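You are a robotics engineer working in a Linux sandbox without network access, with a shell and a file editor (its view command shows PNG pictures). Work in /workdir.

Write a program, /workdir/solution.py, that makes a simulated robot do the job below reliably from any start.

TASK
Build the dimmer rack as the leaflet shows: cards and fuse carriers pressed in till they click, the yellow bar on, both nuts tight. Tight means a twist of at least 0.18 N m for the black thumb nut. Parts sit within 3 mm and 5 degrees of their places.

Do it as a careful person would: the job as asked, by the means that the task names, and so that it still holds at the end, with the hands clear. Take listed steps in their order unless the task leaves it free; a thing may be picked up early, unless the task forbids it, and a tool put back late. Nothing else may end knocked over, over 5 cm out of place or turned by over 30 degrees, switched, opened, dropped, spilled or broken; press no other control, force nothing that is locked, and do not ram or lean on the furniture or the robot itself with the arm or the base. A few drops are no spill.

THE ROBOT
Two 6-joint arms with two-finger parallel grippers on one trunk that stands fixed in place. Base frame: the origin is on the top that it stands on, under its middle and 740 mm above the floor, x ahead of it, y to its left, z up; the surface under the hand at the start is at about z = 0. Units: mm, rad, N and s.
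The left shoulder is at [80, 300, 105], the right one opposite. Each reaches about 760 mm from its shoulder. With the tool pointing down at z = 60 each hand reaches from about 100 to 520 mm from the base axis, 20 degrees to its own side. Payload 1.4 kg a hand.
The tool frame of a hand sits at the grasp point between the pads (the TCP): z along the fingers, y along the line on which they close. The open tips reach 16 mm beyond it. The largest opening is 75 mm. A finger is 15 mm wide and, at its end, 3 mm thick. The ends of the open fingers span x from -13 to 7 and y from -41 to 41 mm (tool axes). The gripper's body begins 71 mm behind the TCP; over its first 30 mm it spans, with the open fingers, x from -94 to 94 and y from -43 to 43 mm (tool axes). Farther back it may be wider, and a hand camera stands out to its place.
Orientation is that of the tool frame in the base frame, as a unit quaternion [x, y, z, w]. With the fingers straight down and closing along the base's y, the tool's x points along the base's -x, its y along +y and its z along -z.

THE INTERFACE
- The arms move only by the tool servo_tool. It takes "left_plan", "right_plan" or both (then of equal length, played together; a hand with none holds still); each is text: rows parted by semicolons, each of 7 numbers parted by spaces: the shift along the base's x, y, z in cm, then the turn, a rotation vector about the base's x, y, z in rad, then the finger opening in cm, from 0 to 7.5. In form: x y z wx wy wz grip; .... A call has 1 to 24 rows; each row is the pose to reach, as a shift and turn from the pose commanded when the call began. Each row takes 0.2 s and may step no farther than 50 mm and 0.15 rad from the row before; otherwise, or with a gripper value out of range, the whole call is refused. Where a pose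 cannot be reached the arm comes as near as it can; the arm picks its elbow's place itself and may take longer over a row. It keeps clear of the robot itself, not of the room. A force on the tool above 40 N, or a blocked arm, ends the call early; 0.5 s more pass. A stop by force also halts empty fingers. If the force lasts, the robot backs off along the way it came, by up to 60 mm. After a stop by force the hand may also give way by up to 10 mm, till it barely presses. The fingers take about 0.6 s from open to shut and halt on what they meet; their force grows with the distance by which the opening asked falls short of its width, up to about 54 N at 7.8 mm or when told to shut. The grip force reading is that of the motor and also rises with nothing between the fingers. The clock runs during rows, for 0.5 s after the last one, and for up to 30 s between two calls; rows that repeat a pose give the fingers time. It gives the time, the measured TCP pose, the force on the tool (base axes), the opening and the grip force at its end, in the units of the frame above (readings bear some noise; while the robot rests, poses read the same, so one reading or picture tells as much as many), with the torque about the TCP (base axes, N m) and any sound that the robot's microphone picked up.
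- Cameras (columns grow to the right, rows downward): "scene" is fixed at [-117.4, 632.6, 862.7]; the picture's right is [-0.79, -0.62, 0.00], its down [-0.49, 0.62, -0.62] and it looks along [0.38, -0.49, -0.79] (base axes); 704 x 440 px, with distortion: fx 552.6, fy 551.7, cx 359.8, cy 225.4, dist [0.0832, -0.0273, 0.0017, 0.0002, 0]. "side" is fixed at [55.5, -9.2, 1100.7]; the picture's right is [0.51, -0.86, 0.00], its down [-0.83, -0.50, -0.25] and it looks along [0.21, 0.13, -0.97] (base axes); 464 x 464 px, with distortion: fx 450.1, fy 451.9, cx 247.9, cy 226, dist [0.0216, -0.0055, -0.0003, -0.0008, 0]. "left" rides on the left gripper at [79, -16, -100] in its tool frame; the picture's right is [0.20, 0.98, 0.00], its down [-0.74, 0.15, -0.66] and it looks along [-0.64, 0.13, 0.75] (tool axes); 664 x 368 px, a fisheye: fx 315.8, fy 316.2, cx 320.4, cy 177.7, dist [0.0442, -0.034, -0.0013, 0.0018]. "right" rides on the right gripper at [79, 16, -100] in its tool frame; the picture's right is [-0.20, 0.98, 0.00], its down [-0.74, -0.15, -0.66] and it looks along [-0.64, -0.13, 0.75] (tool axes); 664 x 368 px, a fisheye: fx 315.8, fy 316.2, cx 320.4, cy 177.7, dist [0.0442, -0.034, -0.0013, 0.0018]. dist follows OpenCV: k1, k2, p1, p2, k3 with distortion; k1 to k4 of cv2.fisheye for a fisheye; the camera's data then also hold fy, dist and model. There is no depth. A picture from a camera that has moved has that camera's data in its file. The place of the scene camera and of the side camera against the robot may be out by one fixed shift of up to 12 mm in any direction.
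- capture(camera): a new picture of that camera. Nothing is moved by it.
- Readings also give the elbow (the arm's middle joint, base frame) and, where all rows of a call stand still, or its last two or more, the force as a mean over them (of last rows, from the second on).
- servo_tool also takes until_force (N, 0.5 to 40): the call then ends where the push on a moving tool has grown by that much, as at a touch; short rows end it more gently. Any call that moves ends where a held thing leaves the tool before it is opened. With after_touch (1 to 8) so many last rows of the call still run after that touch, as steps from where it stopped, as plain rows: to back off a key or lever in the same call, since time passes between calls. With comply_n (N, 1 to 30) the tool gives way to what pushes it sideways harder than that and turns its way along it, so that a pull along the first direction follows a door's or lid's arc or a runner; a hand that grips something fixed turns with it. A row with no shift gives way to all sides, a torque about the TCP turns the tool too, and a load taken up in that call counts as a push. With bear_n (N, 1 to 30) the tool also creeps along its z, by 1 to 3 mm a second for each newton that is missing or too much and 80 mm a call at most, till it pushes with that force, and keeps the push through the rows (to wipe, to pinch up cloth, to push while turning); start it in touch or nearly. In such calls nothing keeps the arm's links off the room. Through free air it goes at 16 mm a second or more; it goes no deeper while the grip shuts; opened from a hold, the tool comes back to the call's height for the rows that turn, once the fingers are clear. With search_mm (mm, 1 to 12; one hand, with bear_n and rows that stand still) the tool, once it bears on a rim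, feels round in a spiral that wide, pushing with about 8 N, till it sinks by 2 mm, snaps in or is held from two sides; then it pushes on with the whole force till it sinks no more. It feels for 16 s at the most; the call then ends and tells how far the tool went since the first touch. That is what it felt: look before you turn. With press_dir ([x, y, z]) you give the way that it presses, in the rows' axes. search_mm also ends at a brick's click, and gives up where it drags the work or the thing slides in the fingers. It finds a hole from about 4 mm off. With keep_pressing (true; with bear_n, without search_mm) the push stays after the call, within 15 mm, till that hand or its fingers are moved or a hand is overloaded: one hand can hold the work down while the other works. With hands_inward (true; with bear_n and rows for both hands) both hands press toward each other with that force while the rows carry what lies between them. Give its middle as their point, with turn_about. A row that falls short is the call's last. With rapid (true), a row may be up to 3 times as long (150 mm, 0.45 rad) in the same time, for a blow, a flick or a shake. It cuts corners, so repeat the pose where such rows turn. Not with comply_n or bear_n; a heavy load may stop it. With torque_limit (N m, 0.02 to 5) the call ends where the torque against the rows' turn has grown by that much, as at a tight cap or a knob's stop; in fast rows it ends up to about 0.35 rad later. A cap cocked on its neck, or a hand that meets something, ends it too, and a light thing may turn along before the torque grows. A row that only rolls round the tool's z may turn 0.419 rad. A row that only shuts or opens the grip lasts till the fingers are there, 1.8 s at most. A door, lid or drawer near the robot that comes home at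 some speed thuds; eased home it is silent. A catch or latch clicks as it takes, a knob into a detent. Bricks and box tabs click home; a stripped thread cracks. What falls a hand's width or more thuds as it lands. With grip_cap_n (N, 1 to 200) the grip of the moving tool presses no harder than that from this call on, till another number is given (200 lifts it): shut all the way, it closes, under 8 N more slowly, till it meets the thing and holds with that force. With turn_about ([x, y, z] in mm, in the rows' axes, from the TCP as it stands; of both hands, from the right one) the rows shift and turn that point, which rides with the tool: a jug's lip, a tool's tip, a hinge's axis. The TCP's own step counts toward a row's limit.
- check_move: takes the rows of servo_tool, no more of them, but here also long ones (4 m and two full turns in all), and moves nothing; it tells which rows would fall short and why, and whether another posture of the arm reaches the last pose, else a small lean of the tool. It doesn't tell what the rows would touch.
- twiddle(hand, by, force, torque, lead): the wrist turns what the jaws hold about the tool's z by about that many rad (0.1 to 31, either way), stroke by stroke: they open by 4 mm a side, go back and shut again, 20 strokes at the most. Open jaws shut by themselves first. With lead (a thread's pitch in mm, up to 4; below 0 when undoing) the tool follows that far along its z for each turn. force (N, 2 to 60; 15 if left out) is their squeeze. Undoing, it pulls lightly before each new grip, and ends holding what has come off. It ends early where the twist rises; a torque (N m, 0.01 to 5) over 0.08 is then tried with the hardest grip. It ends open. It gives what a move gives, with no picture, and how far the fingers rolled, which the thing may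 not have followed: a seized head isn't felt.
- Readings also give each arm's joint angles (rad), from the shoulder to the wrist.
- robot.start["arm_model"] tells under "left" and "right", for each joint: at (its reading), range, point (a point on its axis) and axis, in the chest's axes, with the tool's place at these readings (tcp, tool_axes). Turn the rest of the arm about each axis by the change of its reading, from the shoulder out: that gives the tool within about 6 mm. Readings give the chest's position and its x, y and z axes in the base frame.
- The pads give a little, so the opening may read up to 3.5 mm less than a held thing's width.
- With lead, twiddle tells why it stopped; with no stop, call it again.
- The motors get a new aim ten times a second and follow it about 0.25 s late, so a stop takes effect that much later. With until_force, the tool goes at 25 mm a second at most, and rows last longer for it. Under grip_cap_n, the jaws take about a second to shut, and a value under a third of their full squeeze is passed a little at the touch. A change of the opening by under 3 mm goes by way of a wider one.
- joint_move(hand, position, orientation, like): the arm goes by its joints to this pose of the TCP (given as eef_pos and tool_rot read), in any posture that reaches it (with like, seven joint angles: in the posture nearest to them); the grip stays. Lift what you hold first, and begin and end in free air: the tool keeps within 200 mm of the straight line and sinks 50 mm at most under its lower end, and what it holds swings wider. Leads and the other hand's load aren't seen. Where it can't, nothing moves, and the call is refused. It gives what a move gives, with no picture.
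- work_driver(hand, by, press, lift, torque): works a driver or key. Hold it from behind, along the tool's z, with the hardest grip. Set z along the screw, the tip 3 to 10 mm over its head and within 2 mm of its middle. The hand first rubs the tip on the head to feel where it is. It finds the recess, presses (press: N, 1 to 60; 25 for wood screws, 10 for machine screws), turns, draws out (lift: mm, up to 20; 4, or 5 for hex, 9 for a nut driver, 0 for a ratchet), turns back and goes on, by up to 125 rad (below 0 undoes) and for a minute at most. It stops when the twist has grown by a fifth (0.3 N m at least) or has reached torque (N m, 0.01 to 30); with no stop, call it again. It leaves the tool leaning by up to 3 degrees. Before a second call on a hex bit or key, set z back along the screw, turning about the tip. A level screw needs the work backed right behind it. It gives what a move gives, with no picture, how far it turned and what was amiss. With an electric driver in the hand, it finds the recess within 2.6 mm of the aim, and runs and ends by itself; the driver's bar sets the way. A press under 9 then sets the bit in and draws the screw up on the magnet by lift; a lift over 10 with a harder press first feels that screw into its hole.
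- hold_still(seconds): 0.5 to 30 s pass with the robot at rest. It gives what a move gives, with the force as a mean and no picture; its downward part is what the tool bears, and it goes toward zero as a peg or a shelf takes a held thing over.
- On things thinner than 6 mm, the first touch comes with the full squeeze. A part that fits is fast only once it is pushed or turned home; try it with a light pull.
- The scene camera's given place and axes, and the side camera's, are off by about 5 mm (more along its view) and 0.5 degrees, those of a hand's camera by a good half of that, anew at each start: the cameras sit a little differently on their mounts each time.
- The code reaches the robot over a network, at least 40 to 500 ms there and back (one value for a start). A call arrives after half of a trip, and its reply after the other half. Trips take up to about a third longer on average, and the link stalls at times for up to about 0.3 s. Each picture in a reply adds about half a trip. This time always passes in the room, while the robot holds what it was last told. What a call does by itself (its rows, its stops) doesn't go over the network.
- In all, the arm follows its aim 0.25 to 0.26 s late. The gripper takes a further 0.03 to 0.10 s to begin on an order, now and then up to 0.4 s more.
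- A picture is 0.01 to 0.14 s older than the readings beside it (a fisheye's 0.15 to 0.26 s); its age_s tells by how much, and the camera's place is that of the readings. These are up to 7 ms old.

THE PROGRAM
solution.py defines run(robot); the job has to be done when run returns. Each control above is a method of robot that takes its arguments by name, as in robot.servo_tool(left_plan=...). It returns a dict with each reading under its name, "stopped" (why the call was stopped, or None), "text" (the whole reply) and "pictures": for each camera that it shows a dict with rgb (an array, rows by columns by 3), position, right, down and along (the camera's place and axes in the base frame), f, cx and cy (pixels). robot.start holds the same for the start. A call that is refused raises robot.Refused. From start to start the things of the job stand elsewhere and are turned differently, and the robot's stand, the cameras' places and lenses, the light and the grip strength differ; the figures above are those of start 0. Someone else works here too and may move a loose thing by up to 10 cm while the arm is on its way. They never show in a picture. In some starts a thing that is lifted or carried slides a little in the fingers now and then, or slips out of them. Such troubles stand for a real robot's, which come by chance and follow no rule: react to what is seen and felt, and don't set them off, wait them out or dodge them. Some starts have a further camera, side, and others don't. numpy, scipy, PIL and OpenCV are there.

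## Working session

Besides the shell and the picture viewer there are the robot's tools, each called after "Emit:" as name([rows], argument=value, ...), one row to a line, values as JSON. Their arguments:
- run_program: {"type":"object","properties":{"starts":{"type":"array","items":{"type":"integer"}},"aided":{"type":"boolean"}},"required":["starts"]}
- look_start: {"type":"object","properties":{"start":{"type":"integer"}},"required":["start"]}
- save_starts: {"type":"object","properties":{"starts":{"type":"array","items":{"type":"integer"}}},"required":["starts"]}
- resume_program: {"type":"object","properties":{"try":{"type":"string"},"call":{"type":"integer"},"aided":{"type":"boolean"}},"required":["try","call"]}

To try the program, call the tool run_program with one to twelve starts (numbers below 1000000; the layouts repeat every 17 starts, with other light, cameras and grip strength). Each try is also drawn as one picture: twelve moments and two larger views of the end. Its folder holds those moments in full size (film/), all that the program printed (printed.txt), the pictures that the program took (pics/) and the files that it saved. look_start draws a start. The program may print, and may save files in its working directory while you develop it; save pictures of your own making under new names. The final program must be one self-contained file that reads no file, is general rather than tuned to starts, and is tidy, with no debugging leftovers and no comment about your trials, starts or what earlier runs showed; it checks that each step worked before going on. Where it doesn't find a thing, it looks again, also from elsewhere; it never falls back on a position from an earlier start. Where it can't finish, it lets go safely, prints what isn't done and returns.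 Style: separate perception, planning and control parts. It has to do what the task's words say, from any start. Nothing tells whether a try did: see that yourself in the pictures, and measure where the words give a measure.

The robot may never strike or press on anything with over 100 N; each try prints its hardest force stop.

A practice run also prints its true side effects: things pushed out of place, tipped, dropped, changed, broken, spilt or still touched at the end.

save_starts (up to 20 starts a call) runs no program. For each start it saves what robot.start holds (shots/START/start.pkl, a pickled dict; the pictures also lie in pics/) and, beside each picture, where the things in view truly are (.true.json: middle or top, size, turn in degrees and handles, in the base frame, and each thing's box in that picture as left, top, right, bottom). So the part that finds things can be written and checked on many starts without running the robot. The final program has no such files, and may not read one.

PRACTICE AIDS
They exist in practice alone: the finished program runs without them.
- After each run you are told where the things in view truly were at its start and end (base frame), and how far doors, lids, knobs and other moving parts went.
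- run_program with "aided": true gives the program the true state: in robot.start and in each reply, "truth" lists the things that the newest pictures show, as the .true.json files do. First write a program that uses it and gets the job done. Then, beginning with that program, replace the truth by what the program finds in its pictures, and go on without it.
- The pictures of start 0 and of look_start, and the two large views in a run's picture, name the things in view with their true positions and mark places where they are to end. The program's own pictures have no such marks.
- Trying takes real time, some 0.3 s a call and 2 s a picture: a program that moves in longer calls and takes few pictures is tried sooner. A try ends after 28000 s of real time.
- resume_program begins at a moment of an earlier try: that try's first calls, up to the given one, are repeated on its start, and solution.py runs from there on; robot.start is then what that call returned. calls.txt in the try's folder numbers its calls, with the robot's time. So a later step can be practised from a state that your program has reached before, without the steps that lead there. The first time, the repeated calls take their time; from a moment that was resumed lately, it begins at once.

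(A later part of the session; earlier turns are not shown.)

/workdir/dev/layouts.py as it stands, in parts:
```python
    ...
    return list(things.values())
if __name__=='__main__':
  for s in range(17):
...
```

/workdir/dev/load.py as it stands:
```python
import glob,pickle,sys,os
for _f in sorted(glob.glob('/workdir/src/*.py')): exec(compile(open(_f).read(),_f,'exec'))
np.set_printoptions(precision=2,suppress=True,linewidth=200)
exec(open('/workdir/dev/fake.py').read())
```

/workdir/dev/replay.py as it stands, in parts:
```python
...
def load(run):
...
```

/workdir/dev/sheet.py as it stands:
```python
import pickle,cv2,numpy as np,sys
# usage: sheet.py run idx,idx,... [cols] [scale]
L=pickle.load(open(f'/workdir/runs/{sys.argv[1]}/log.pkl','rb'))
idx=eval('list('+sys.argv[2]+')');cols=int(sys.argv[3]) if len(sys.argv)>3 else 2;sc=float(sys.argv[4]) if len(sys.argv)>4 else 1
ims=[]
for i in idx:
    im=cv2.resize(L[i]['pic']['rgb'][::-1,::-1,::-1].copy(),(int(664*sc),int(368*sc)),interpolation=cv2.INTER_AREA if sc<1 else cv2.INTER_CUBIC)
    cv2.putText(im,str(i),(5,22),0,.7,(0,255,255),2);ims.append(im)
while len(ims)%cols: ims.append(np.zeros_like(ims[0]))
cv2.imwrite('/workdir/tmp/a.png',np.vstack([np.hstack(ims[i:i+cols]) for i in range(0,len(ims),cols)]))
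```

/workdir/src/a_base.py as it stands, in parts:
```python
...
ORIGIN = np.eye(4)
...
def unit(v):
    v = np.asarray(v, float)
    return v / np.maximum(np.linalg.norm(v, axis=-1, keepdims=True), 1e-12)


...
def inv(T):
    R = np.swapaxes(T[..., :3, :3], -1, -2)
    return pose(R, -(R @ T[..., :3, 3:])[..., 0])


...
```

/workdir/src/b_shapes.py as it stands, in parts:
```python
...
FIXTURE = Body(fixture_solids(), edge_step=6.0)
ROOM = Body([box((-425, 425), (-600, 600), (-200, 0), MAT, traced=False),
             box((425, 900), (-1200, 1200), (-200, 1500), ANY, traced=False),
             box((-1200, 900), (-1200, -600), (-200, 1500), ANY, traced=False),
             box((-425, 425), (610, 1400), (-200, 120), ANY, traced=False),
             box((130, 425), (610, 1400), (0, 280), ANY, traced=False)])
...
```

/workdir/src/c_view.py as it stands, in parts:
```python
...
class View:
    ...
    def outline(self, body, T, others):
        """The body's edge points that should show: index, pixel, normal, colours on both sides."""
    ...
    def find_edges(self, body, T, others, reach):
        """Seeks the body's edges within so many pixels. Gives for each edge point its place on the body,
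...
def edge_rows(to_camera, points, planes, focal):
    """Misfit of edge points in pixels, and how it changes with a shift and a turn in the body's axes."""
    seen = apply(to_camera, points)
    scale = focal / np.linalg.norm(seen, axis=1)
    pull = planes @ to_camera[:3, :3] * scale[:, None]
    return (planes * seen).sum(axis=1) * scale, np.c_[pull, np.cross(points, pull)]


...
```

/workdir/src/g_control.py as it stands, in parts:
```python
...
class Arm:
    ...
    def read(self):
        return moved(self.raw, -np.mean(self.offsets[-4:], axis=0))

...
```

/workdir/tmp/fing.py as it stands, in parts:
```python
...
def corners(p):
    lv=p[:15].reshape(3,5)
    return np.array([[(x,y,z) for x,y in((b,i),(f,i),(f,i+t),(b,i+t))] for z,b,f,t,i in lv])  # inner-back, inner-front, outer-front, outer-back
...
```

Emit:
run_program(starts=[1,2,3,4,5,6,8,9,14,15], aided=true)

```text
start 1: the program ran to its end; ended at 116 s after 44 calls; force stops 0; side effects: none; picture: runs/007_start1/film.png
truly, at the start (base frame, mm): locking bar middle [255.0, 67.0, 23.0], turned -90.0 degrees; power card middle [461.0, -130.0, 20.0], turned -157.0 degrees; triac card middle [306.0, 122.0, 52.0], turned 104.0 degrees; control card middle [441.0, -430.0, 58.0], turned 81.0 degrees; triac card middle [189.0, -405.0, 16.0], turned 29.0 degrees; triac card middle [210.0, -143.0, 30.0], turned -9.0 degrees; fuse carrier middle [209.0, -357.0, 8.0], turned 21.0 degrees; fuse carrier middle [288.0, -583.0, 20.0], turned 171.0 degrees; fuse carrier middle [211.0, -570.0, 20.0], turned 124.0 degrees; black thumb nut middle [270.0, -630.0, 8.0], turned 45.0 degrees; black thumb nut middle [316.0, -487.0, 16.0], turned -99.0 degrees; scrap tray middle [245.0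, 495.0, 13.0], turned -92.0 degrees; red thumb nut middle [375.0, 572.0, 83.0], turned -90.0 degrees; clamp bar middle [375.0, 670.0, 70.0], turned -90.0 degrees; burnt module middle [375.0, 670.0, 59.0], turned -90.0 degrees; heater controller block middle [375.0, 670.0, 43.0], turned -90.0 degrees
truly, at the end (base frame, mm): locking bar middle [255.0, 67.0, 23.0], turned -90.0 degrees; power card middle [461.0, -130.0, 20.0], turned -157.0 degrees; triac card middle [306.0, 122.0, 52.0], turned 104.0 degrees; control card middle [441.0, -430.0, 58.0], turned 81.0 degrees; triac card middle [189.0, -405.0, 16.0], turned 29.0 degrees; triac card middle [210.0, -143.0, 30.0], turned -9.0 degrees; fuse carrier middle [209.0, -357.0, 8.0], turned 21.0 degrees; fuse carrier middle [288.0, -583.0, 20.0], turned 171.0 degrees; fuse carrier middle [211.0, -570.0, 20.0], turned 124.0 degrees; black thumb nut middle [270.0, -630.0, 8.0], turned 45.0 degrees; black thumb nut middle [316.0, -487.0, 16.0], turned -99.0 degrees; dimmer rack case middle [325.0, -185.0, 66.0], turned -90.0 degrees; red thumb nut middle [375.0, 572.0, 83.0], turned -90.0 degrees; scrap tray middle [245.0, 495.0, 13.0], turned -92.0 degrees; rack kitting board middle [375.0, -185.0, 22.0], turned -90.0 degrees
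calibrated True
left 0.284 True
left 0.266 True
left 0.221 True
left 0.214 True
left 0.153 True
left 0.149 True
fingers 0.6523164937294078
right 0.275 True
right 0.21 True
right 0.181 True
right 0.152 True
right 0.135 True
right 0.134 True
fingers 0.7208157901130295
calls 44 views 18 cpu 4 real 129

start 2: the program ran to its end; ended at 117 s after 47 calls; force stops 0; side effects: none; picture: runs/007_start2/film.png
truly, at the start (base frame, mm): locking bar middle [255.0, 267.0, 23.0], turned -90.0 degrees; power card middle [216.0, 77.0, 31.0], turned -22.0 degrees; triac card middle [407.0, 346.0, 37.0], turned -85.0 degrees; control card middle [207.0, -129.0, 18.0], turned 16.0 degrees; triac card middle [472.0, -183.0, 20.0], turned -164.0 degrees; triac card middle [516.0, 230.0, 19.0], turned 129.0 degrees; fuse carrier middle [285.0, -377.0, 20.0], turned 73.0 degrees; fuse carrier middle [290.0, -426.0, 20.0], turned 15.0 degrees; fuse carrier middle [341.0, -385.0, 20.0], turned -118.0 degrees; black thumb nut middle [454.0, 105.0, 16.0], turned -25.0 degrees; black thumb nut middle [287.0, -139.0, 16.0], turned 27.0 degrees; dimmer rack case middle [325.0, 15.0, 66.0], turned -90.0 degrees; rack kitting board middle [375.0, 15.0, 22.0], turned -90.0 degrees; leaflet middle [668.0, 88.0, 133.0], turned -86.0 degrees; scrap tray middle [245.0, 695.0, 13.0], turned -92.0 degrees
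truly, at the end (base frame, mm): locking bar middle [255.0, 267.0, 23.0], turned -90.0 degrees; power card middle [216.0, 77.0, 31.0], turned -22.0 degrees; triac card middle [407.0, 346.0, 37.0], turned -85.0 degrees; control card middle [207.0, -129.0, 18.0], turned 16.0 degrees; triac card middle [472.0, -183.0, 20.0], turned -164.0 degrees; triac card middle [516.0, 230.0, 19.0], turned 129.0 degrees; fuse carrier middle [285.0, -377.0, 20.0], turned 73.0 degrees; fuse carrier middle [290.0, -426.0, 20.0], turned 15.0 degrees; fuse carrier middle [341.0, -385.0, 20.0], turned -118.0 degrees; black thumb nut middle [454.0, 105.0, 16.0], turned -25.0 degrees; black thumb nut middle [287.0, -139.0, 16.0], turned 27.0 degrees
calibrated True
left 0.269 True
left 0.271 True
left 0.198 True
left 0.209 True
left 0.191 True
left 0.165 True
fingers 0.6661305908509091
right 0.174 True
right 0.176 True
right 0.188 True
right 0.12 True
right 0.137 True
right 0.112 True
fingers 0.6829277192257095
calls 47 views 18 cpu 4 real 132

start 3: the program ran to its end; ended at 108 s after 48 calls; force stops 0; side effects: none; picture: runs/007_start3/film.png
truly, at the start (base frame, mm): locking bar middle [255.0, 318.0, 23.0], turned -89.0 degrees; power card middle [198.0, 279.0, 24.0], turned 134.0 degrees; triac card middle [412.0, 428.0, 30.0], turned -90.0 degrees; control card middle [162.0, -250.0, 9.0], turned -178.0 degrees; triac card middle [456.0, -98.0, 38.0], turned -80.0 degrees; triac card middle [208.0, 182.0, 25.0], turned -31.0 degrees; fuse carrier middle [221.0, -346.0, 20.0], turned 154.0 degrees; fuse carrier middle [282.0, -173.0, 28.0], turned 132.0 degrees; fuse carrier middle [333.0, -256.0, 28.0], turned -136.0 degrees; black thumb nut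 middle [400.0, -275.0, 16.0], turned -163.0 degrees; black thumb nut middle [441.0, -9.0, 16.0], turned 58.0 degrees; dimmer rack case middle [325.0, 65.0, 66.0], turned -90.0 degrees; rack kitting board middle [375.0, 65.0, 22.0], turned -90.0 degrees; leaflet middle [656.0, 150.0, 133.0], turned -93.0 degrees
truly, at the end (base frame, mm): locking bar middle [255.0, 318.0, 23.0], turned -89.0 degrees; power card middle [198.0, 279.0, 24.0], turned 134.0 degrees; triac card middle [412.0, 428.0, 30.0], turned -90.0 degrees; control card middle [162.0, -250.0, 9.0], turned -178.0 degrees; triac card middle [456.0, -98.0, 38.0], turned -80.0 degrees; triac card middle [208.0, 182.0, 25.0], turned -31.0 degrees; fuse carrier middle [221.0, -346.0, 20.0], turned 154.0 degrees; fuse carrier middle [282.0, -173.0, 28.0], turned 132.0 degrees; fuse carrier middle [333.0, -256.0, 28.0], turned -136.0 degrees; black thumb nut middle [400.0, -275.0, 16.0], turned -163.0 degrees; black thumb nut middle [441.0, -9.0, 16.0], turned 58.0 degrees
calibrated True
left 0.319 True
left 0.297 True
left 0.235 True
left 0.212 True
left 0.189 True
left 0.165 True
fingers 0.6437327468467062
right 0.205 True
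right 0.161 True
right 0.127 True
right 0.143 True
right 0.13 True
right 0.143 True
fingers 0.6379477635622463
calls 48 views 18 cpu 5 real 127

start 4: the program ran to its end; ended at 116 s after 45 calls; force stops 0; side effects: none; picture: runs/007_start4/film.png
truly, at the start (base frame, mm): locking bar middle [255.0, 267.0, 23.0], turned -90.0 degrees; power card middle [143.0, 151.0, 12.0], turned 152.0 degrees; triac card middle [373.0, 364.0, 20.0], turned 145.0 degrees; control card middle [244.0, -359.0, 28.0], turned 42.0 degrees; triac card middle [320.0, -158.0, 39.0], turned -93.0 degrees; triac card middle [452.0, 337.0, 34.0], turned -1.0 degrees; fuse carrier middle [473.0, -68.0, 28.0], turned 173.0 degrees; fuse carrier middle [148.0, -286.0, 8.0], turned -113.0 degrees; fuse carrier middle [195.0, -214.0, 20.0], turned 90.0 degrees; black thumb nut middle [358.0, -299.0, 16.0], turned -55.0 degrees; black thumb nut middle [183.0, -59.0, 8.0], turned 43.0 degrees; dimmer rack case middle [325.0, 15.0, 66.0], turned -90.0 degrees; rack kitting board middle [375.0, 15.0, 22.0], turned -90.0 degrees; leaflet middle [652.0, -45.0, 133.0], turned -93.0 degrees; scrap tray middle [245.0, 695.0, 13.0], turned -92.0 degrees
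truly, at the end (base frame, mm): locking bar middle [255.0, 267.0, 23.0], turned -90.0 degrees; power card middle [143.0, 151.0, 12.0], turned 152.0 degrees; triac card middle [373.0, 364.0, 20.0], turned 145.0 degrees; control card middle [244.0, -359.0, 28.0], turned 42.0 degrees; triac card middle [320.0, -158.0, 39.0], turned -93.0 degrees; triac card middle [452.0, 337.0, 34.0], turned -1.0 degrees; fuse carrier middle [473.0, -68.0, 28.0], turned 173.0 degrees; fuse carrier middle [148.0, -286.0, 8.0], turned -113.0 degrees; fuse carrier middle [195.0, -214.0, 20.0], turned 90.0 degrees; black thumb nut middle [358.0, -299.0, 16.0], turned -55.0 degrees; black thumb nut middle [183.0, -59.0, 8.0], turned 43.0 degrees
calibrated True
left 0.261 True
left 0.238 True
left 0.233 True
left 0.192 True
left 0.178 True
left 0.165 True
fingers 0.6494422307731578
right 0.201 True
right 0.176 True
right 0.142 True
right 0.128 True
right 0.114 True
right 0.117 True
fingers 0.7197045708539962
calls 45 views 18 cpu 4 real 137

start 5: the program ran to its end; ended at 121 s after 50 calls; force stops 0; side effects: none; picture: runs/007_start5/film.png
truly, at the start (base frame, mm): locking bar middle [255.0, 367.0, 23.0], turned -90.0 degrees; power card middle [377.0, 400.0, 35.0], turned -99.0 degrees; triac card middle [344.0, 473.0, 20.0], turned -82.0 degrees; control card middle [419.0, -65.0, 44.0], turned -100.0 degrees; triac card middle [175.0, -78.0, 15.0], turned 46.0 degrees; triac card middle [370.0, 304.0, 60.0], turned -90.0 degrees; fuse carrier middle [214.0, 71.0, 20.0], turned -80.0 degrees; fuse carrier middle [195.0, -277.0, 20.0], turned -143.0 degrees; fuse carrier middle [352.0, -33.0, 16.0], turned -132.0 degrees; black thumb nut middle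 [437.0, -190.0, 16.0], turned -26.0 degrees; black thumb nut middle [376.0, -214.0, 16.0], turned -10.0 degrees; dimmer rack case middle [325.0, 115.0, 66.0], turned -90.0 degrees; rack kitting board middle [375.0, 115.0, 22.0], turned -90.0 degrees; leaflet middle [661.0, 44.0, 133.0], turned -86.0 degrees
truly, at the end (base frame, mm): locking bar middle [255.0, 367.0, 23.0], turned -90.0 degrees; power card middle [377.0, 400.0, 35.0], turned -99.0 degrees; triac card middle [344.0, 473.0, 20.0], turned -82.0 degrees; control card middle [419.0, -65.0, 44.0], turned -100.0 degrees; triac card middle [175.0, -78.0, 15.0], turned 46.0 degrees; triac card middle [370.0, 304.0, 60.0], turned -90.0 degrees; fuse carrier middle [214.0, 71.0, 20.0], turned -80.0 degrees; fuse carrier middle [195.0, -277.0, 20.0], turned -143.0 degrees; fuse carrier middle [352.0, -33.0, 16.0], turned -132.0 degrees; black thumb nut middle [437.0, -190.0, 16.0], turned -26.0 degrees; black thumb nut middle [376.0, -214.0, 16.0], turned -10.0 degrees; dimmer rack case middle [325.0, 115.0, 66.0], turned -90.0 degrees
calibrated True
left 0.328 True
left 0.263 True
left 0.258 True
left 0.22 True
left 0.191 True
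left 0.184 True
fingers 0.5962463925800434
right 0.172 True
right 0.186 True
right 0.164 True
right 0.144 True
right 0.157 True
right 0.132 True
fingers 0.6645001071318122
calls 50 views 18 cpu 4 real 140

start 6: the program ran to its end; ended at 121 s after 49 calls; force stops 0; side effects: none; picture: runs/007_start6/film.png
truly, at the start (base frame, mm): locking bar middle [255.0, 267.0, 23.0], turned -90.0 degrees; power card middle [512.0, 242.0, 22.0], turned 173.0 degrees; triac card middle [356.0, 319.0, 47.0], turned 117.0 degrees; control card middle [129.0, -75.0, 9.0], turned -122.0 degrees; triac card middle [274.0, -180.0, 58.0], turned -74.0 degrees; triac card middle [438.0, 342.0, 38.0], turned -153.0 degrees; fuse carrier middle [310.0, -260.0, 28.0], turned 104.0 degrees; fuse carrier middle [171.0, -239.0, 20.0], turned -4.0 degrees; fuse carrier middle [439.0, -124.0, 28.0], turned 177.0 degrees; black thumb nut middle [218.0, -242.0, 11.0], turned 179.0 degrees; black thumb nut middle [307.0, -372.0, 11.0], turned -168.0 degrees; dimmer rack case middle [325.0, 15.0, 66.0], turned -90.0 degrees; rack kitting board middle [375.0, 15.0, 22.0], turned -90.0 degrees; leaflet middle [654.0, 33.0, 133.0], turned -94.0 degrees; scrap tray middle [245.0, 695.0, 13.0], turned -92.0 degrees
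truly, at the end (base frame, mm): locking bar middle [255.0, 267.0, 23.0], turned -90.0 degrees; power card middle [512.0, 242.0, 22.0], turned 173.0 degrees; triac card middle [356.0, 319.0, 47.0], turned 117.0 degrees; control card middle [129.0, -75.0, 9.0], turned -122.0 degrees; triac card middle [274.0, -180.0, 58.0], turned -74.0 degrees; triac card middle [438.0, 342.0, 38.0], turned -153.0 degrees; fuse carrier middle [310.0, -260.0, 28.0], turned 104.0 degrees; fuse carrier middle [171.0, -239.0, 20.0], turned -4.0 degrees; fuse carrier middle [439.0, -124.0, 28.0], turned 177.0 degrees; black thumb nut middle [218.0, -242.0, 11.0], turned 179.0 degrees; black thumb nut middle [307.0, -372.0, 11.0], turned -168.0 degrees
calibrated True
left 0.301 True
left 0.22 True
left 0.242 True
left 0.208 True
left 0.211 True
left 0.189 True
fingers 0.6229071379680761
right 0.182 True
right 0.176 True
right 0.169 True
right 0.116 True
right 0.108 True
right 0.113 True
fingers 0.6683953083579223
calls 49 views 18 cpu 5 real 140

start 8: the program ran to its end; ended at 101 s after 44 calls; force stops 0; side effects: none; picture: runs/007_start8/film.png
truly, at the start (base frame, mm): locking bar middle [205.0, 367.0, 23.0], turned -90.0 degrees; power card middle [385.0, 304.0, 58.0], turned 126.0 degrees; triac card middle [267.0, 493.0, 19.0], turned -65.0 degrees; control card middle [139.0, -147.0, 14.0], turned 6.0 degrees; triac card middle [447.0, 26.0, 16.0], turned 169.0 degrees; triac card middle [164.0, 449.0, 28.0], turned -10.0 degrees; fuse carrier middle [253.0, -298.0, 20.0], turned 83.0 degrees; fuse carrier middle [149.0, -46.0, 8.0], turned -96.0 degrees; fuse carrier middle [203.0, -136.0, 29.0], turned -148.0 degrees; black thumb nut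 middle [104.0, 12.0, 8.0], turned -100.0 degrees; black thumb nut middle [96.0, -45.0, 8.0], turned -146.0 degrees; dimmer rack case middle [275.0, 115.0, 66.0], turned -90.0 degrees; rack kitting board middle [325.0, 115.0, 22.0], turned -90.0 degrees; leaflet middle [625.0, 155.0, 133.0], turned -90.0 degrees
truly, at the end (base frame, mm): locking bar middle [205.0, 367.0, 23.0], turned -90.0 degrees; power card middle [385.0, 304.0, 58.0], turned 126.0 degrees; triac card middle [267.0, 493.0, 19.0], turned -65.0 degrees; control card middle [139.0, -147.0, 14.0], turned 6.0 degrees; triac card middle [447.0, 26.0, 16.0], turned 169.0 degrees; triac card middle [164.0, 449.0, 28.0], turned -10.0 degrees; fuse carrier middle [253.0, -298.0, 20.0], turned 83.0 degrees; fuse carrier middle [149.0, -46.0, 8.0], turned -96.0 degrees; fuse carrier middle [203.0, -136.0, 29.0], turned -148.0 degrees; black thumb nut middle [104.0, 12.0, 8.0], turned -100.0 degrees; black thumb nut middle [96.0, -45.0, 8.0], turned -146.0 degrees; dimmer rack case middle [275.0, 115.0, 66.0], turned -90.0 degrees
calibrated True
left 0.332 True
left 0.278 True
left 0.199 True
left 0.179 True
left 0.21 True
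left 0.162 True
fingers 0.6360153742041897
right 0.168 True
right 0.184 True
right 0.138 True
right 0.13 True
right 0.121 True
right 0.118 True
fingers 0.6805904777992423
calls 44 views 18 cpu 4 real 123

start 9: the program ran to its end; ended at 107 s after 47 calls; force stops 0; side effects: none; picture: runs/007_start9/film.png
truly, at the start (base frame, mm): locking bar middle [255.0, 167.0, 23.0], turned -90.0 degrees; power card middle [127.0, 129.0, 12.0], turned -129.0 degrees; triac card middle [354.0, 228.0, 40.0], turned -165.0 degrees; control card middle [451.0, -331.0, 35.0], turned 15.0 degrees; triac card middle [228.0, -184.0, 35.0], turned 46.0 degrees; triac card middle [238.0, -37.0, 39.0], turned 3.0 degrees; fuse carrier middle [298.0, -332.0, 28.0], turned 89.0 degrees; fuse carrier middle [361.0, -428.0, 28.0], turned -138.0 degrees; fuse carrier middle [402.0, -264.0, 28.0], turned -166.0 degrees; black thumb nut middle [422.0, -410.0, 16.0], turned -120.0 degrees; black thumb nut middle [471.0, -139.0, 16.0], turned 24.0 degrees; dimmer rack case middle [325.0, -85.0, 66.0], turned -90.0 degrees; rack kitting board middle [375.0, -85.0, 22.0], turned -90.0 degrees; leaflet middle [658.0, -115.0, 133.0], turned -85.0 degrees; scrap tray middle [245.0, 595.0, 13.0], turned -92.0 degrees; red thumb nut middle [375.0, 672.0, 83.0], turned -90.0 degrees
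truly, at the end (base frame, mm): locking bar middle [255.0, 167.0, 23.0], turned -90.0 degrees; power card middle [127.0, 129.0, 12.0], turned -129.0 degrees; triac card middle [354.0, 228.0, 40.0], turned -165.0 degrees; control card middle [451.0, -331.0, 35.0], turned 15.0 degrees; triac card middle [228.0, -184.0, 35.0], turned 46.0 degrees; triac card middle [238.0, -37.0, 39.0], turned 3.0 degrees; fuse carrier middle [298.0, -332.0, 28.0], turned 89.0 degrees; fuse carrier middle [361.0, -428.0, 28.0], turned -138.0 degrees; fuse carrier middle [402.0, -264.0, 28.0], turned -166.0 degrees; black thumb nut middle [471.0, -139.0, 16.0], turned 24.0 degrees
calibrated True
left 0.285 True
left 0.239 True
left 0.21 True
left 0.192 True
left 0.174 True
left 0.203 True
fingers 0.6133450091354161
right 0.2 True
right 0.206 True
right 0.151 True
right 0.15 True
right 0.126 True
right 0.13 True
fingers 0.6761310467247884
calls 47 views 18 cpu 5 real 129

start 14: the program ran to its end; ended at 53 s after 21 calls; force stops 0; side effects: none; picture: runs/007_start14/film.png
truly, at the start (base frame, mm): locking bar middle [205.0, 217.0, 23.0], turned -90.0 degrees; power card middle [302.0, 285.0, 34.0], turned -168.0 degrees; triac card middle [107.0, 190.0, 61.0], turned -136.0 degrees; control card middle [415.0, -320.0, 16.0], turned -16.0 degrees; triac card middle [320.0, -226.0, 60.0], turned -90.0 degrees; triac card middle [452.0, -7.0, 19.0], turned 95.0 degrees; fuse carrier middle [114.0, -74.0, 20.0], turned 43.0 degrees; fuse carrier middle [315.0, -343.0, 28.0], turned -21.0 degrees; fuse carrier middle [126.0, -212.0, 20.0], turned 148.0 degrees; black thumb nut middle [164.0, -343.0, 11.0], turned -42.0 degrees; black thumb nut middle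 [179.0, -215.0, 16.0], turned -143.0 degrees; dimmer rack case middle [275.0, -35.0, 66.0], turned -90.0 degrees; rack kitting board middle [325.0, -35.0, 22.0], turned -90.0 degrees; leaflet middle [609.0, -54.0, 133.0], turned -86.0 degrees; scrap tray middle [195.0, 645.0, 13.0], turned -92.0 degrees
truly, at the end (base frame, mm): locking bar middle [205.0, 217.0, 23.0], turned -90.0 degrees; power card middle [302.0, 285.0, 34.0], turned -168.0 degrees; triac card middle [101.0, 188.0, 61.0], turned -180.0 degrees; control card middle [415.0, -320.0, 16.0], turned -16.0 degrees; triac card middle [320.0, -226.0, 60.0], turned -90.0 degrees; triac card middle [452.0, -7.0, 19.0], turned 95.0 degrees; fuse carrier middle [114.0, -74.0, 20.0], turned 43.0 degrees; fuse carrier middle [315.0, -343.0, 28.0], turned -21.0 degrees; fuse carrier middle [126.0, -212.0, 20.0], turned 148.0 degrees; black thumb nut middle [164.0, -343.0, 11.0], turned -42.0 degrees; black thumb nut middle [179.0, -215.0, 16.0], turned -143.0 degrees; dimmer rack case middle [275.0, -35.0, 66.0], turned -90.0 degrees; rack kitting board middle [325.0, -35.0, 22.0], turned -90.0 degrees; leaflet middle [609.0, -54.0, 133.0], turned -86.0 degrees
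calibrated True
left 0.266 True
Traceback (most recent call last):
  File "solution.py", line 1264, in run
    try: _run(Spy(robot))
         ~~~~^^^^^^^^^^^^
  File "solution.py", line 1231, in run
    Job(robot).survey()
    ~~~~~~~~~~~~~~~~~^^
  File "solution.py", line 1220, in survey
    self.travel(arm, q)
    ~~~~~~~~~~~^^^^^^^^
  File "solution.py", line 1180, in travel
    raise Trouble("the %s arm was stopped on its way" % arm.hand)
<run_path>.Trouble: the left arm was stopped on its way

calls 21 views 7 cpu 2 real 71

start 15: the program ran to its end; ended at 119 s after 48 calls; force stops 0; side effects: none; picture: runs/007_start15/film.png
truly, at the start (base frame, mm): locking bar middle [255.0, 267.0, 23.0], turned -90.0 degrees; power card middle [456.0, 211.0, 42.0], turned -153.0 degrees; triac card middle [450.0, 259.0, 43.0], turned 44.0 degrees; control card middle [449.0, -212.0, 37.0], turned 169.0 degrees; triac card middle [317.0, -471.0, 12.0], turned -67.0 degrees; triac card middle [412.0, 379.0, 27.0], turned -91.0 degrees; fuse carrier middle [230.0, -209.0, 28.0], turned -18.0 degrees; fuse carrier middle [174.0, -296.0, 20.0], turned -114.0 degrees; fuse carrier middle [178.0, -119.0, 20.0], turned -30.0 degrees; black thumb nut middle [465.0, -47.0, 16.0], turned 71.0 degrees; black thumb nut middle [384.0, -328.0, 16.0], turned -141.0 degrees; dimmer rack case middle [325.0, 15.0, 66.0], turned -90.0 degrees; rack kitting board middle [375.0, 15.0, 22.0], turned -90.0 degrees; leaflet middle [669.0, -93.0, 133.0], turned -87.0 degrees; scrap tray middle [245.0, 695.0, 13.0], turned -92.0 degrees
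truly, at the end (base frame, mm): locking bar middle [255.0, 267.0, 23.0], turned -90.0 degrees; power card middle [456.0, 211.0, 42.0], turned -153.0 degrees; triac card middle [450.0, 259.0, 43.0], turned 44.0 degrees; control card middle [449.0, -212.0, 37.0], turned 169.0 degrees; triac card middle [317.0, -471.0, 12.0], turned -67.0 degrees; triac card middle [412.0, 379.0, 27.0], turned -91.0 degrees; fuse carrier middle [230.0, -209.0, 28.0], turned -18.0 degrees; fuse carrier middle [174.0, -296.0, 20.0], turned -114.0 degrees; fuse carrier middle [178.0, -119.0, 20.0], turned -30.0 degrees; black thumb nut middle [465.0, -47.0, 16.0], turned 71.0 degrees; black thumb nut middle [384.0, -328.0, 16.0], turned -141.0 degrees
calibrated True
left 0.29 True
left 0.228 True
left 0.227 True
left 0.201 True
left 0.176 True
left 0.186 True
fingers 0.6434538322128671
right 0.194 True
right 0.176 True
right 0.162 True
right 0.137 True
right 0.141 True
right 0.114 True
fingers 0.6848884094356924
calls 48 views 18 cpu 5 real 141
```

```bash
head -20 /workdir/tmp/load.txt
```

```text
 20:44:05 up 53 min,  0 users,  load average: 0.01, 0.02, 0.05
Mem:            3984         336        3567          13         299        3648
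 20:44:25 up 53 min,  0 users,  load average: 0.09, 0.03, 0.05
Mem:            3984         431        3463          13         308        3552
 20:44:45 up 54 min,  0 users,  load average: 0.06, 0.03, 0.05
Mem:            3984         582        3313          13         307        3402
 20:45:05 up 54 min,  0 users,  load average: 0.04, 0.03, 0.05
Mem:            3984         841        3055          13         307        3143
 20:45:25 up 54 min,  0 users,  load average: 0.15, 0.06, 0.06
Mem:            3984        1082        2810          13         311        2902
 20:45:45 up 55 min,  0 users,  load average: 0.11, 0.05, 0.06
Mem:            3984        1121        2776          13         306        2863
 20:46:05 up 55 min,  0 users,  load average: 0.22, 0.08, 0.07
Mem:            3984        1109        2778          13         316        2874
 20:46:25 up 55 min,  0 users,  load average: 0.16, 0.08, 0.06
Mem:            3984        1145        2735          13         323        2839
 20:46:45 up 56 min,  0 users,  load average: 0.11, 0.07, 0.06
Mem:            3984         864        2959          13         382        3120
 20:47:05 up 56 min,  0 users,  load average: 0.14, 0.08, 0.07
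Mem:            3984         488        3250          13         467        3495
```

```bash
cd /workdir && tail -22 runs/007_start14/dev.txt | cut -c1-330 | head -6; cat > tmp/t.py <<'E'
exec(open('dev/replay.py').read())
sc,V,D=load('007_start14')
for c in D['calls'][-3:]:
    if c[0]=='servo_tool': print(c[1]); print(c[2]['text'][:1500])
print(V[-1].stances,sc.models['left'].base)
E
python3 tmp/t.py
```

```text
[34 c10 v3 cpu1]     servo_tool left {'left_plan': 15} t 25.4 F [1.1, -0.3, 0.0] gap 75.0 0.0  
[38 c11 v3 cpu1]     servo_tool right {'right_plan': 10} t 28.2 F [-0.3, 0.4, -0.1] gap 75.0 0.0  
[43 c13 v4 cpu1]     servo_tool right {'right_plan': 14} t 32.0 F [-0.4, 0.7, -0.5] gap 75.0 0.0  
[52 c15 v5 cpu1]     servo_tool right {'right_plan': 24} t 37.9 F [-0.4, -0.2, 0.7] gap 75.0 0.0  
[53 c16 v5 cpu1]     servo_tool right {'right_plan': 5} t 39.6 F [-0.3, -0.3, 0.3] gap 75.0 0.1  
[59 c18 v6 cpu1]     servo_tool right {'right_plan': 19} t 44.3 F [-0.1, -0.4, -0.7] gap 75.0 0.0  
{'left_plan': '0.6434 0.4978 -0.7339 0.0535 0.0286 -0.0110 7.5000;1.8639 1.5811 -2.2390 0.1579 0.0884 -0.0381 7.5000;2.9905 2.7718 -3.7981 0.2584 0.1509 -0.0726 7.5000;4.0160 4.0575 -5.4176 0.3545 0.2154 -0.1149 7.5000;4.9325 5.4238 -7.1054 0.4457 0.2810 -0.1656 7.5000;5.7311 6.8545 -8.8708 0.5315 0.3466 -0.2253 7.5000;6.4016 8.3300 -10.7238 0.6111 0.4110 -0.2942 7.5000;6.9324 9.8278 -12.6745 0.6840 0.4725 -0.3727 7.5000;7.3107 11.3207 -14.7319 0.7498 0.5293 -0.4610 7.5000;7.5230 12.7765 -16.9024 0.8080 0.5792 -0.5587 7.5000;7.5559 14.1575 -19.1880 0.8582 0.6201 -0.6654 7.5000;7.3976 15.4199 -21.5843 0.9005 0.6492 -0.7801 7.5000;7.0401 16.5150 -24.0776 0.9351 0.6640 -0.9011 7.5000;6.7858 16.9836 -25.3533 0.9497 0.6652 -0.9634 7.5000;6.7858 16.9836 -25.3533 0.9497 0.6652 -0.9634 7.5000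;6.7858 16.9836 -25.3533 0.9497 0.6652 -0.9634 7.5000'}
time: 49.5
left_eef_pos: [301.9, 468.8, 170.4]
left_tool_rot: [0.601, 0.774, 0.115, 0.16]
left_force: [0.4, 0.0, 1.0]
left_mean force: [0.2, -0.21, 0.7]
left_ft_torque: [-0.02, 0.03, 0.03]
left_finger_gap: 75.0
left_finger_force: 0.1
left_joint angles: [-0.6, -0.251, 0.0, 1.911, 1.157, 1.339, -1.885]
left_elbow: [22.0, 274.1, 360.8]
right_eef_pos: [234.7, -300.2, 421.4]
right_tool_rot: [-0.002, 0.828, 0.0, 0.561]
right_force: [-0.4, 0.2, -0.2]
right_mean force: [-0.09, -0.06, -0.55]
right_ft_torque: [0.0, -0.01, 0.0]
right_finger_gap: 75.0
right_finger_force: 0.1
right_joint angles: [-0.012, -0.616, 0.0, 1.267, 1.3, 1.557, -0.007]
right_elbow: [-73.0, -298.0, 319.8]
left joints allow a turn about the tool's z of: [0.0, -4.189]
chest position: [-0.0, 0.1, 105.0]
chest axes: [[1.0, 0.0, 0.0], [0.0, 1.0, 0.0], [0.0, 0.0, 1.0]]
{'left_plan': '0.6158 -1.3996 0.0396 0.0328 0.0086 -0.0553 7.5000;1.6238 -4.2417 0.1626 0.1005 0.0179 -0.1655 7.5000;2.3351 -7.1202 0.3438 0.1700 0.0159 -0.2749 7.5000;2.7518 -10.0111 0.5817 0.2402 0.0024 -0.3831 7.5000;2.8658 -12.8130 0.8128 0.3098 -0.0187 -0.4900 7.5000;2.6950 -14.9972 0.6612 0.3825 -0.0179 -0.5974 7.5000;2.3788 -17.1132 0.5833 0.4572 -0.0255 -0.7031 7.5000;1.9257 -19.1628 0.5762 0.5334 -0.0418 -0.8068 7.5000;1.3408 -21.1478 0.6366 0.6105 -0.0670 -0.9081 7.5000;0.6257 -23.0688 0.7610 0.6881 -0.1013 -1.0065 7.5000;-0.2204 -24.9243 0.9455 0.7656 -0.1451 -1.1017 7.5000;-1.1999 -26.7102 1.1861 0.8422 -0.1984 -1.1930 7.5000;-2.3166 -28.4192 1.4783 0.9172 -0.2615 -1.2801 7.5000;-3.5736 -30.0408 1.8175 0.9900 -0.3346 -1.3624 7.5000;-4.9733 -31.5610 2.1988 1.0597 -0.4178 -1.4392 7.5000;-5.7267 -32.2778 2.4036 1.0931 -0.4632 -1.4754 7.5000;-5.7267 -32.2778 2.4036 1.0931 -0.4632 -1.4754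 7.5000;-5.7267 -32.2778 2.4036 1.0931 -0.4632 -1.4754 7.5000'}
time: 52.9
left_eef_pos: [305.5, 235.1, 175.1]
left_tool_rot: [0.909, 0.288, 0.3, 0.027]
left_force: [1.1, -0.8, -0.5]
left_ft_torque: [-0.02, 0.0, 0.02]
left_finger_gap: 75.0
left_finger_force: 0.0
left_joint angles: [0.724, -0.532, 0.0, 2.25, 1.035, 2.054, -1.901]
left_elbow: [-25.0, 375.9, 332.2]
right_eef_pos: [234.7, -300.2, 421.4]
right_tool_rot: [-0.003, 0.828, 0.0, 0.561]
right_force: [-0.3, 0.3, 0.5]
right_ft_torque: [-0.02, 0.01, -0.01]
right_finger_gap: 75.0
right_finger_force: 0.1
right_joint angles: [-0.01, -0.618, 0.0, 1.267, 1.3, 1.557, -0.009]
right_elbow: [-72.9, -299.0, 319.9]
left joints allow a turn about the tool's z of: [0.0, -4.363]
the left upper arm leant on something, up to 25 N
chest position: [-0.0, 0.1, 105.0]
chest axes: [[1.0, 0.0, 0.0], [0.0, 1.0, 0.0], [0.0, 0.0, 1.0]]
stops so far: 1
stopped in row 12 (left hand): the arm was blocked (upper arm on something outside); the commanded pose is now the measured one
{'left': (array([ 0.6 , -0.25,  0.34,  1.15, -0.23,  1.88]), 75.0), 'right': (array([-0.01, -0.62, -0.3 ,  1.3 ,  0.01, -0.01]), 75.0)} [[   1.     -0.01   -0.01 -334.29]
 [   0.01    1.      0.     34.52]
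 [   0.01   -0.      1.      1.39]
 [   0.      0.      0.      1.  ]]
```

View /workdir/runs/007_start14/film.png

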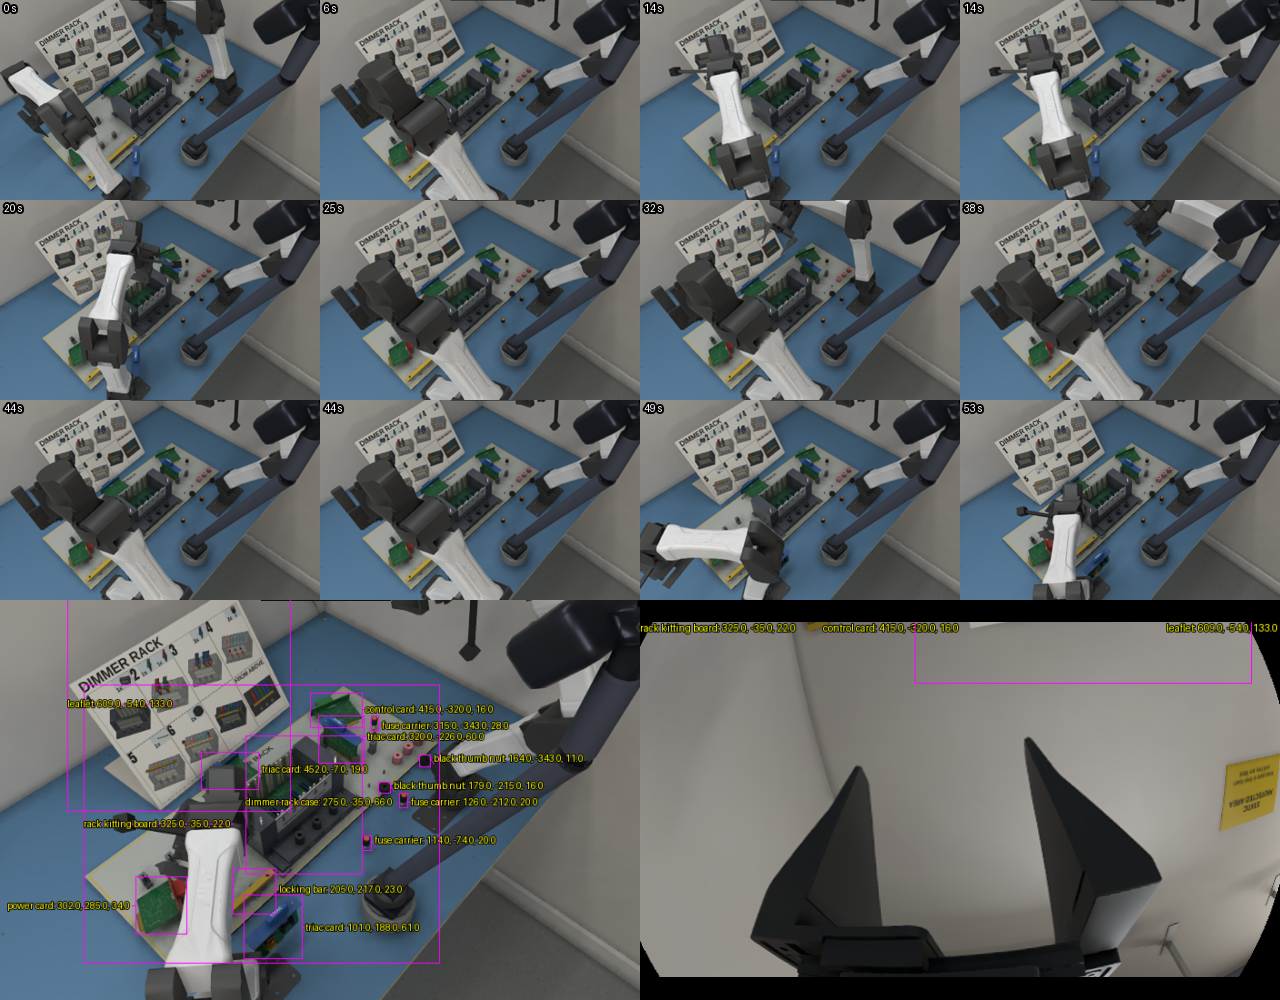

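```bash
cd /workdir && python3 - <<'E'
import cv2,numpy as np,glob
f=sorted(glob.glob('runs/007_start14/film/*'));print(f)
ims=[cv2.imread(x) for x in (f[0],f[4],f[10],f[11])];print(ims[0].shape)
h,w=ims[0].shape[:2]
c=[cv2.resize(i[int(h*.55):,int(w*.25):int(w*.65)],None,fx=2.5,fy=2.5,interpolation=cv2.INTER_CUBIC) for i in ims]
cv2.imwrite('tmp/a.png',np.vstack([np.hstack(c[:2]),np.hstack(c[2:])]))
E
```

```text
['runs/007_start14/film/00_0s.png', 'runs/007_start14/film/01_6s.png', 'runs/007_start14/film/02_14s.png', 'runs/007_start14/film/03_14s.png', 'runs/007_start14/film/04_20s.png', 'runs/007_start14/film/05_25s.png', 'runs/007_start14/film/06_32s.png', 'runs/007_start14/film/07_38s.png', 'runs/007_start14/film/08_44s.png', 'runs/007_start14/film/09_44s.png', 'runs/007_start14/film/10_49s.png', 'runs/007_start14/film/11_53s.png']
(400, 640, 3)
```

View /workdir/tmp/a.png

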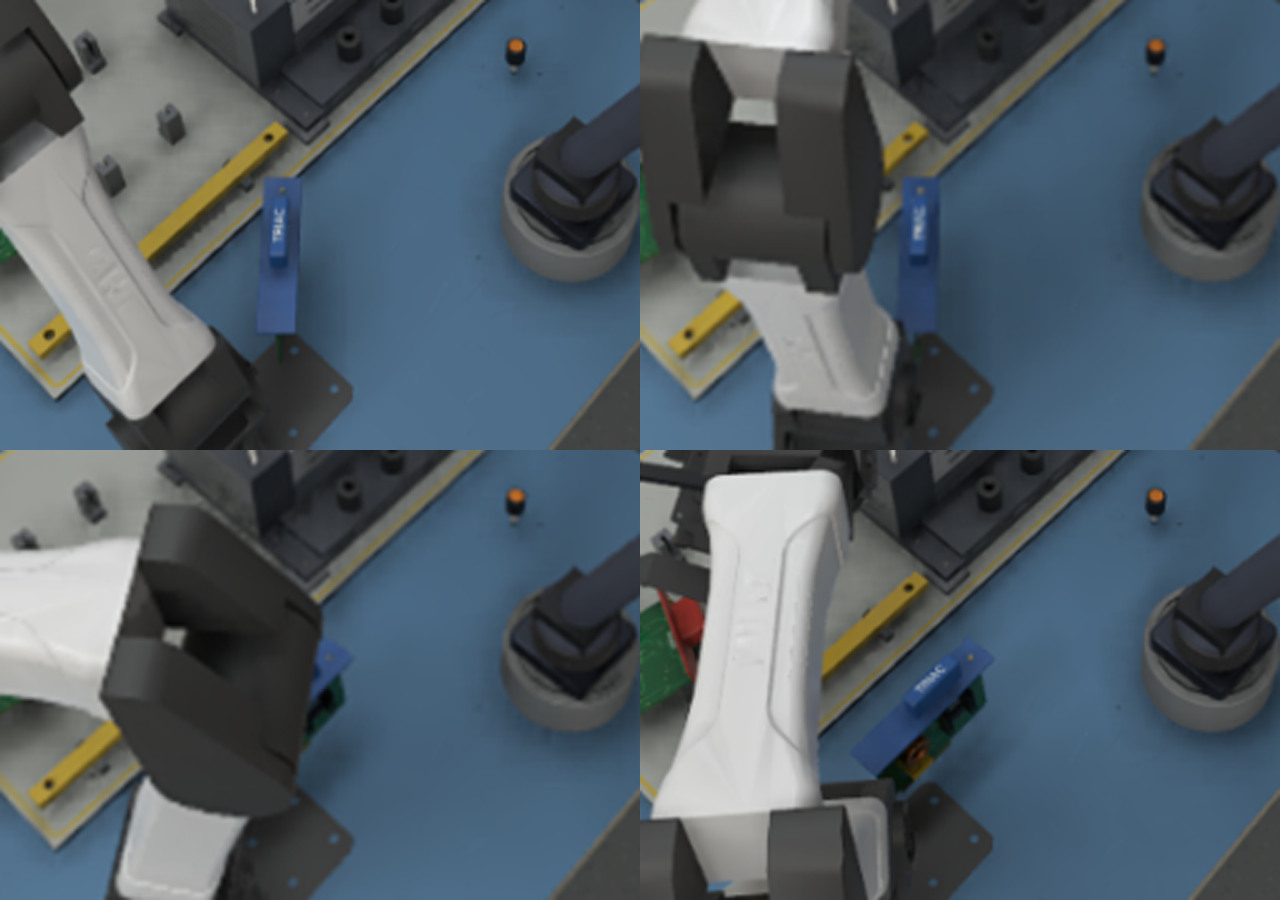

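```bash
cd /workdir && cat > dev/geofit.py <<'E'
exec(open('/workdir/dev/replay.py').read())
def owner(body):
    d=np.stack([(body.edge@s.planes[:,:3].T+s.planes[:,3]).max(1) for s in body.solids],1)
    n1=np.stack([np.minimum((body.sides[:,0]@s.planes[:,:3].T).max(1),(body.sides[:,1]@s.planes[:,:3].T).max(1)) for s in body.solids],1)
    two=np.stack([(abs(body.edge@s.planes[:,:3].T+s.planes[:,3])<1e-2).sum(1)>=2 for s in body.solids],1)
    return np.argmin(abs(d)+(1-n1)+5*~two,1)
def gather(body,items,reach):
    R=[]
    for v,T,others in items:
        idx=v.outline(body,T,others)[0]
        if not len(idx): continue
        p,pl,q=v.find_edges(body,T,others,reach);mis,sl=edge_rows(inv(v.camera)@T,p,pl,v.lens.focal[0])
        R.append(np.c_[idx,mis,sl[:,:3],q])
    return np.concatenate(R)
def report(body,R,groups=None):
    own=owner(body);idx=R[:,0].astype(int)
    for k,s in enumerate(body.solids):
        m=own[idx]==k
        if m.sum()<30: continue
        r=R[m];i=idx[m];lo,hi=s.corners.min(0),s.corners.max(0);pull=r[:,2:5];P=body.edge[i]
        if len(s.planes)==6:
            J=np.stack([pull[:,a]*(abs(P[:,a]-e[a])<1e-2) for a in range(3) for e in(lo,hi)],1);base=np.c_[lo,hi].ravel()
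        else:
            c=(lo+hi)/2;rad=unit((P-c)*[1,1,0]);J=np.stack([pull[:,0],pull[:,1],(pull*rad).sum(1),pull[:,2]*(abs(P[:,2]-lo[2])<1e-2),pull[:,2]*(abs(P[:,2]-hi[2])<1e-2)],1);base=np.r_[c[:2],np.linalg.norm(s.corners[0,:2]-c[:2])*(1+math.cos(math.pi/(len(s.planes)-2)))/2,lo[2],hi[2]]
        x=np.zeros(J.shape[1])
        for sc in(3,2,1,.7,.5,.5,.5):
            w=r[:,5]**2/(1+((r[:,1]+J@x)/sc)**2)**2;H=J.T@(J*w[:,None])+np.eye(len(x))*.3;x=-np.linalg.solve(H,J.T@(w*r[:,1]))
        sd=np.sqrt(np.diag(np.linalg.inv(H)))
        print(k,'box' if len(x)==6 else 'cyl',' '.join(('%.1f(%+.1f)'%(b+d,d) if e<.4 else '[%.1f]'%b) for b,d,e in zip(base,x,sd)),'n',m.sum(),'inl %.2f'%np.mean((abs(r[:,1]+J@x)<1)&(r[:,5]>.2)))
if __name__=='__main__':
    items=[]
    for run in sorted(glob.glob('runs/00[67]_*')):
        sc,V,D=load(run[5:]);items+=[(v,ORIGIN,[(ROOM,ORIGIN)]) for v in V if v.sighting]
    report(FIXTURE,gather(FIXTURE,items,4))
E
python3 dev/geofit.py | awk '$1<17||($1>=17&&$1<21)||$1>=33'
```

```text
0 box -149.9(+0.1) 150.0(-0.0) -380.1(-0.1) 380.1(+0.1) 1.6(+1.6) 7.9(-0.1) n 39643 inl 0.83
1 box -132.1(-0.1) 31.9(-0.1) -119.8(+0.2) 120.0(+0.0) [8.0] 19.0(+1.0) n 7085 inl 0.61
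2 box -130.0(+0.0) [-80.0] [-80.0] [80.0] [18.0] 28.0(-2.0) n 3689 inl 0.54
3 box -80.2(-0.2) -76.2(-0.2) -79.4(+0.6) 79.5(-0.5) [18.0] 99.9(-0.1) n 7107 inl 0.90
4 box 28.3(+0.3) 32.3(+0.3) [-80.0] [80.0] [18.0] 99.9(-0.1) n 5535 inl 0.54
6 box -79.6(+0.4) 31.9(-0.1) 79.5(-0.5) 119.8(-0.2) [18.0] 102.5(+0.5) n 5096 inl 0.89
9 box -79.4(+0.6) 31.8(-0.2) -119.8(+0.2) -79.4(+0.6) [18.0] 102.5(+0.5) n 5999 inl 0.89
12 cyl -67.8(-1.8) 104.6(-0.4) 2.4(-0.6) [102.0] 123.0(+0.0) n 1874 inl 0.57
13 cyl -67.8(-1.8) -104.3(+0.7) 2.6(-0.4) [102.0] 122.5(-0.5) n 2228 inl 0.61
14 cyl -110.1(-0.1) 49.1(-0.9) 8.2(-0.8) [30.0] 49.0(-1.0) n 1650 inl 0.32
15 cyl -110.3(-0.3) -0.6(-0.6) 8.4(-0.6) [30.0] 48.9(-1.1) n 1719 inl 0.31
16 cyl -111.2(-1.2) -50.5(-0.5) 9.3(+0.3) [30.0] 49.7(-0.3) n 1738 inl 0.40
17 box [-76.0] -70.2(+0.3) 64.2(+0.2) 67.8(-0.2) [20.0] 100.1(+0.1) n 684 inl 0.76
18 box 22.4(-0.1) [28.0] [64.0] 67.6(-0.4) [20.0] 99.6(-0.4) n 1561 inl 0.38
19 box [-76.0] -70.5(-0.0) 52.5(+0.5) 56.2(+0.2) [20.0] 100.1(+0.1) n 771 inl 0.58
20 box 22.5(+0.0) [28.0] 52.3(+0.3) [56.0] [20.0] [100.0] n 1756 inl 0.38
33 box [-76.0] -70.2(+0.3) -56.0(-0.0) -52.4(-0.4) [20.0] 99.9(-0.1) n 672 inl 0.64
34 box 22.5(+0.0) [28.0] -58.6(-2.6) -52.5(-0.5) [20.0] [100.0] n 1465 inl 0.57
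35 box [-76.0] -70.2(+0.3) -67.8(+0.2) -64.2(-0.2) [20.0] 99.8(-0.2) n 571 inl 0.66
36 box 22.4(-0.1) [28.0] -67.9(+0.1) [-64.0] [20.0] 99.8(-0.2) n 1286 inl 0.56
37 box 39.1(+1.1) 50.7(+0.7) 303.6(-0.4) 316.9(+0.9) [8.0] 43.8(-0.2) n 2337 inl 0.45
38 box -60.7(-0.7) -48.9(-0.9) 303.7(-0.3) 316.9(+0.9) [8.0] 43.7(-0.3) n 2130 inl 0.56
39 box 39.3(+1.3) 50.8(+0.8) 243.6(-0.4) 257.0(+1.0) [8.0] 43.7(-0.3) n 2111 inl 0.59
40 box -60.7(-0.7) -49.0(-1.0) 243.6(-0.4) 256.9(+0.9) [8.0] 43.6(-0.4) n 2054 inl 0.67
41 box 39.2(+1.2) 50.9(+0.9) 183.6(-0.4) 196.8(+0.8) [8.0] 43.7(-0.3) n 1652 inl 0.56
42 box -60.7(-0.7) -49.1(-1.1) 183.6(-0.4) 196.9(+0.9) [8.0] 43.7(-0.3) n 1596 inl 0.72
43 box 39.4(+1.4) 51.0(+1.0) -197.1(-1.1) -183.9(+0.1) [8.0] 43.6(-0.4) n 2296 inl 0.56
44 box -60.6(-0.6) -49.0(-1.0) -197.2(-1.2) -183.8(+0.2) [8.0] 43.4(-0.6) n 2003 inl 0.55
45 box 39.3(+1.3) 50.9(+0.9) -257.1(-1.1) -243.9(+0.1) [8.0] 43.6(-0.4) n 2490 inl 0.58
46 box -60.7(-0.7) -49.1(-1.1) -257.2(-1.2) -243.7(+0.3) [8.0] 43.6(-0.4) n 2418 inl 0.72
49 cyl -115.0(-0.0) -265.3(-0.3) 10.9(+0.9) [8.0] 31.9(+1.9) n 2384 inl 0.86
50 cyl -115.0(-0.0) -304.9(-4.9) 10.6(+0.6) [8.0] 31.7(+1.7) n 2324 inl 0.60
51 cyl -115.4(-0.4) [-335.0] 10.9(+0.9) [8.0] [30.0] n 2256 inl 0.22
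```

```bash
cd /workdir && python3 dev/sheet.py 004_start12 "[10,11,12,13,14,15]" 2 1.4
```

```text
(no output)
```

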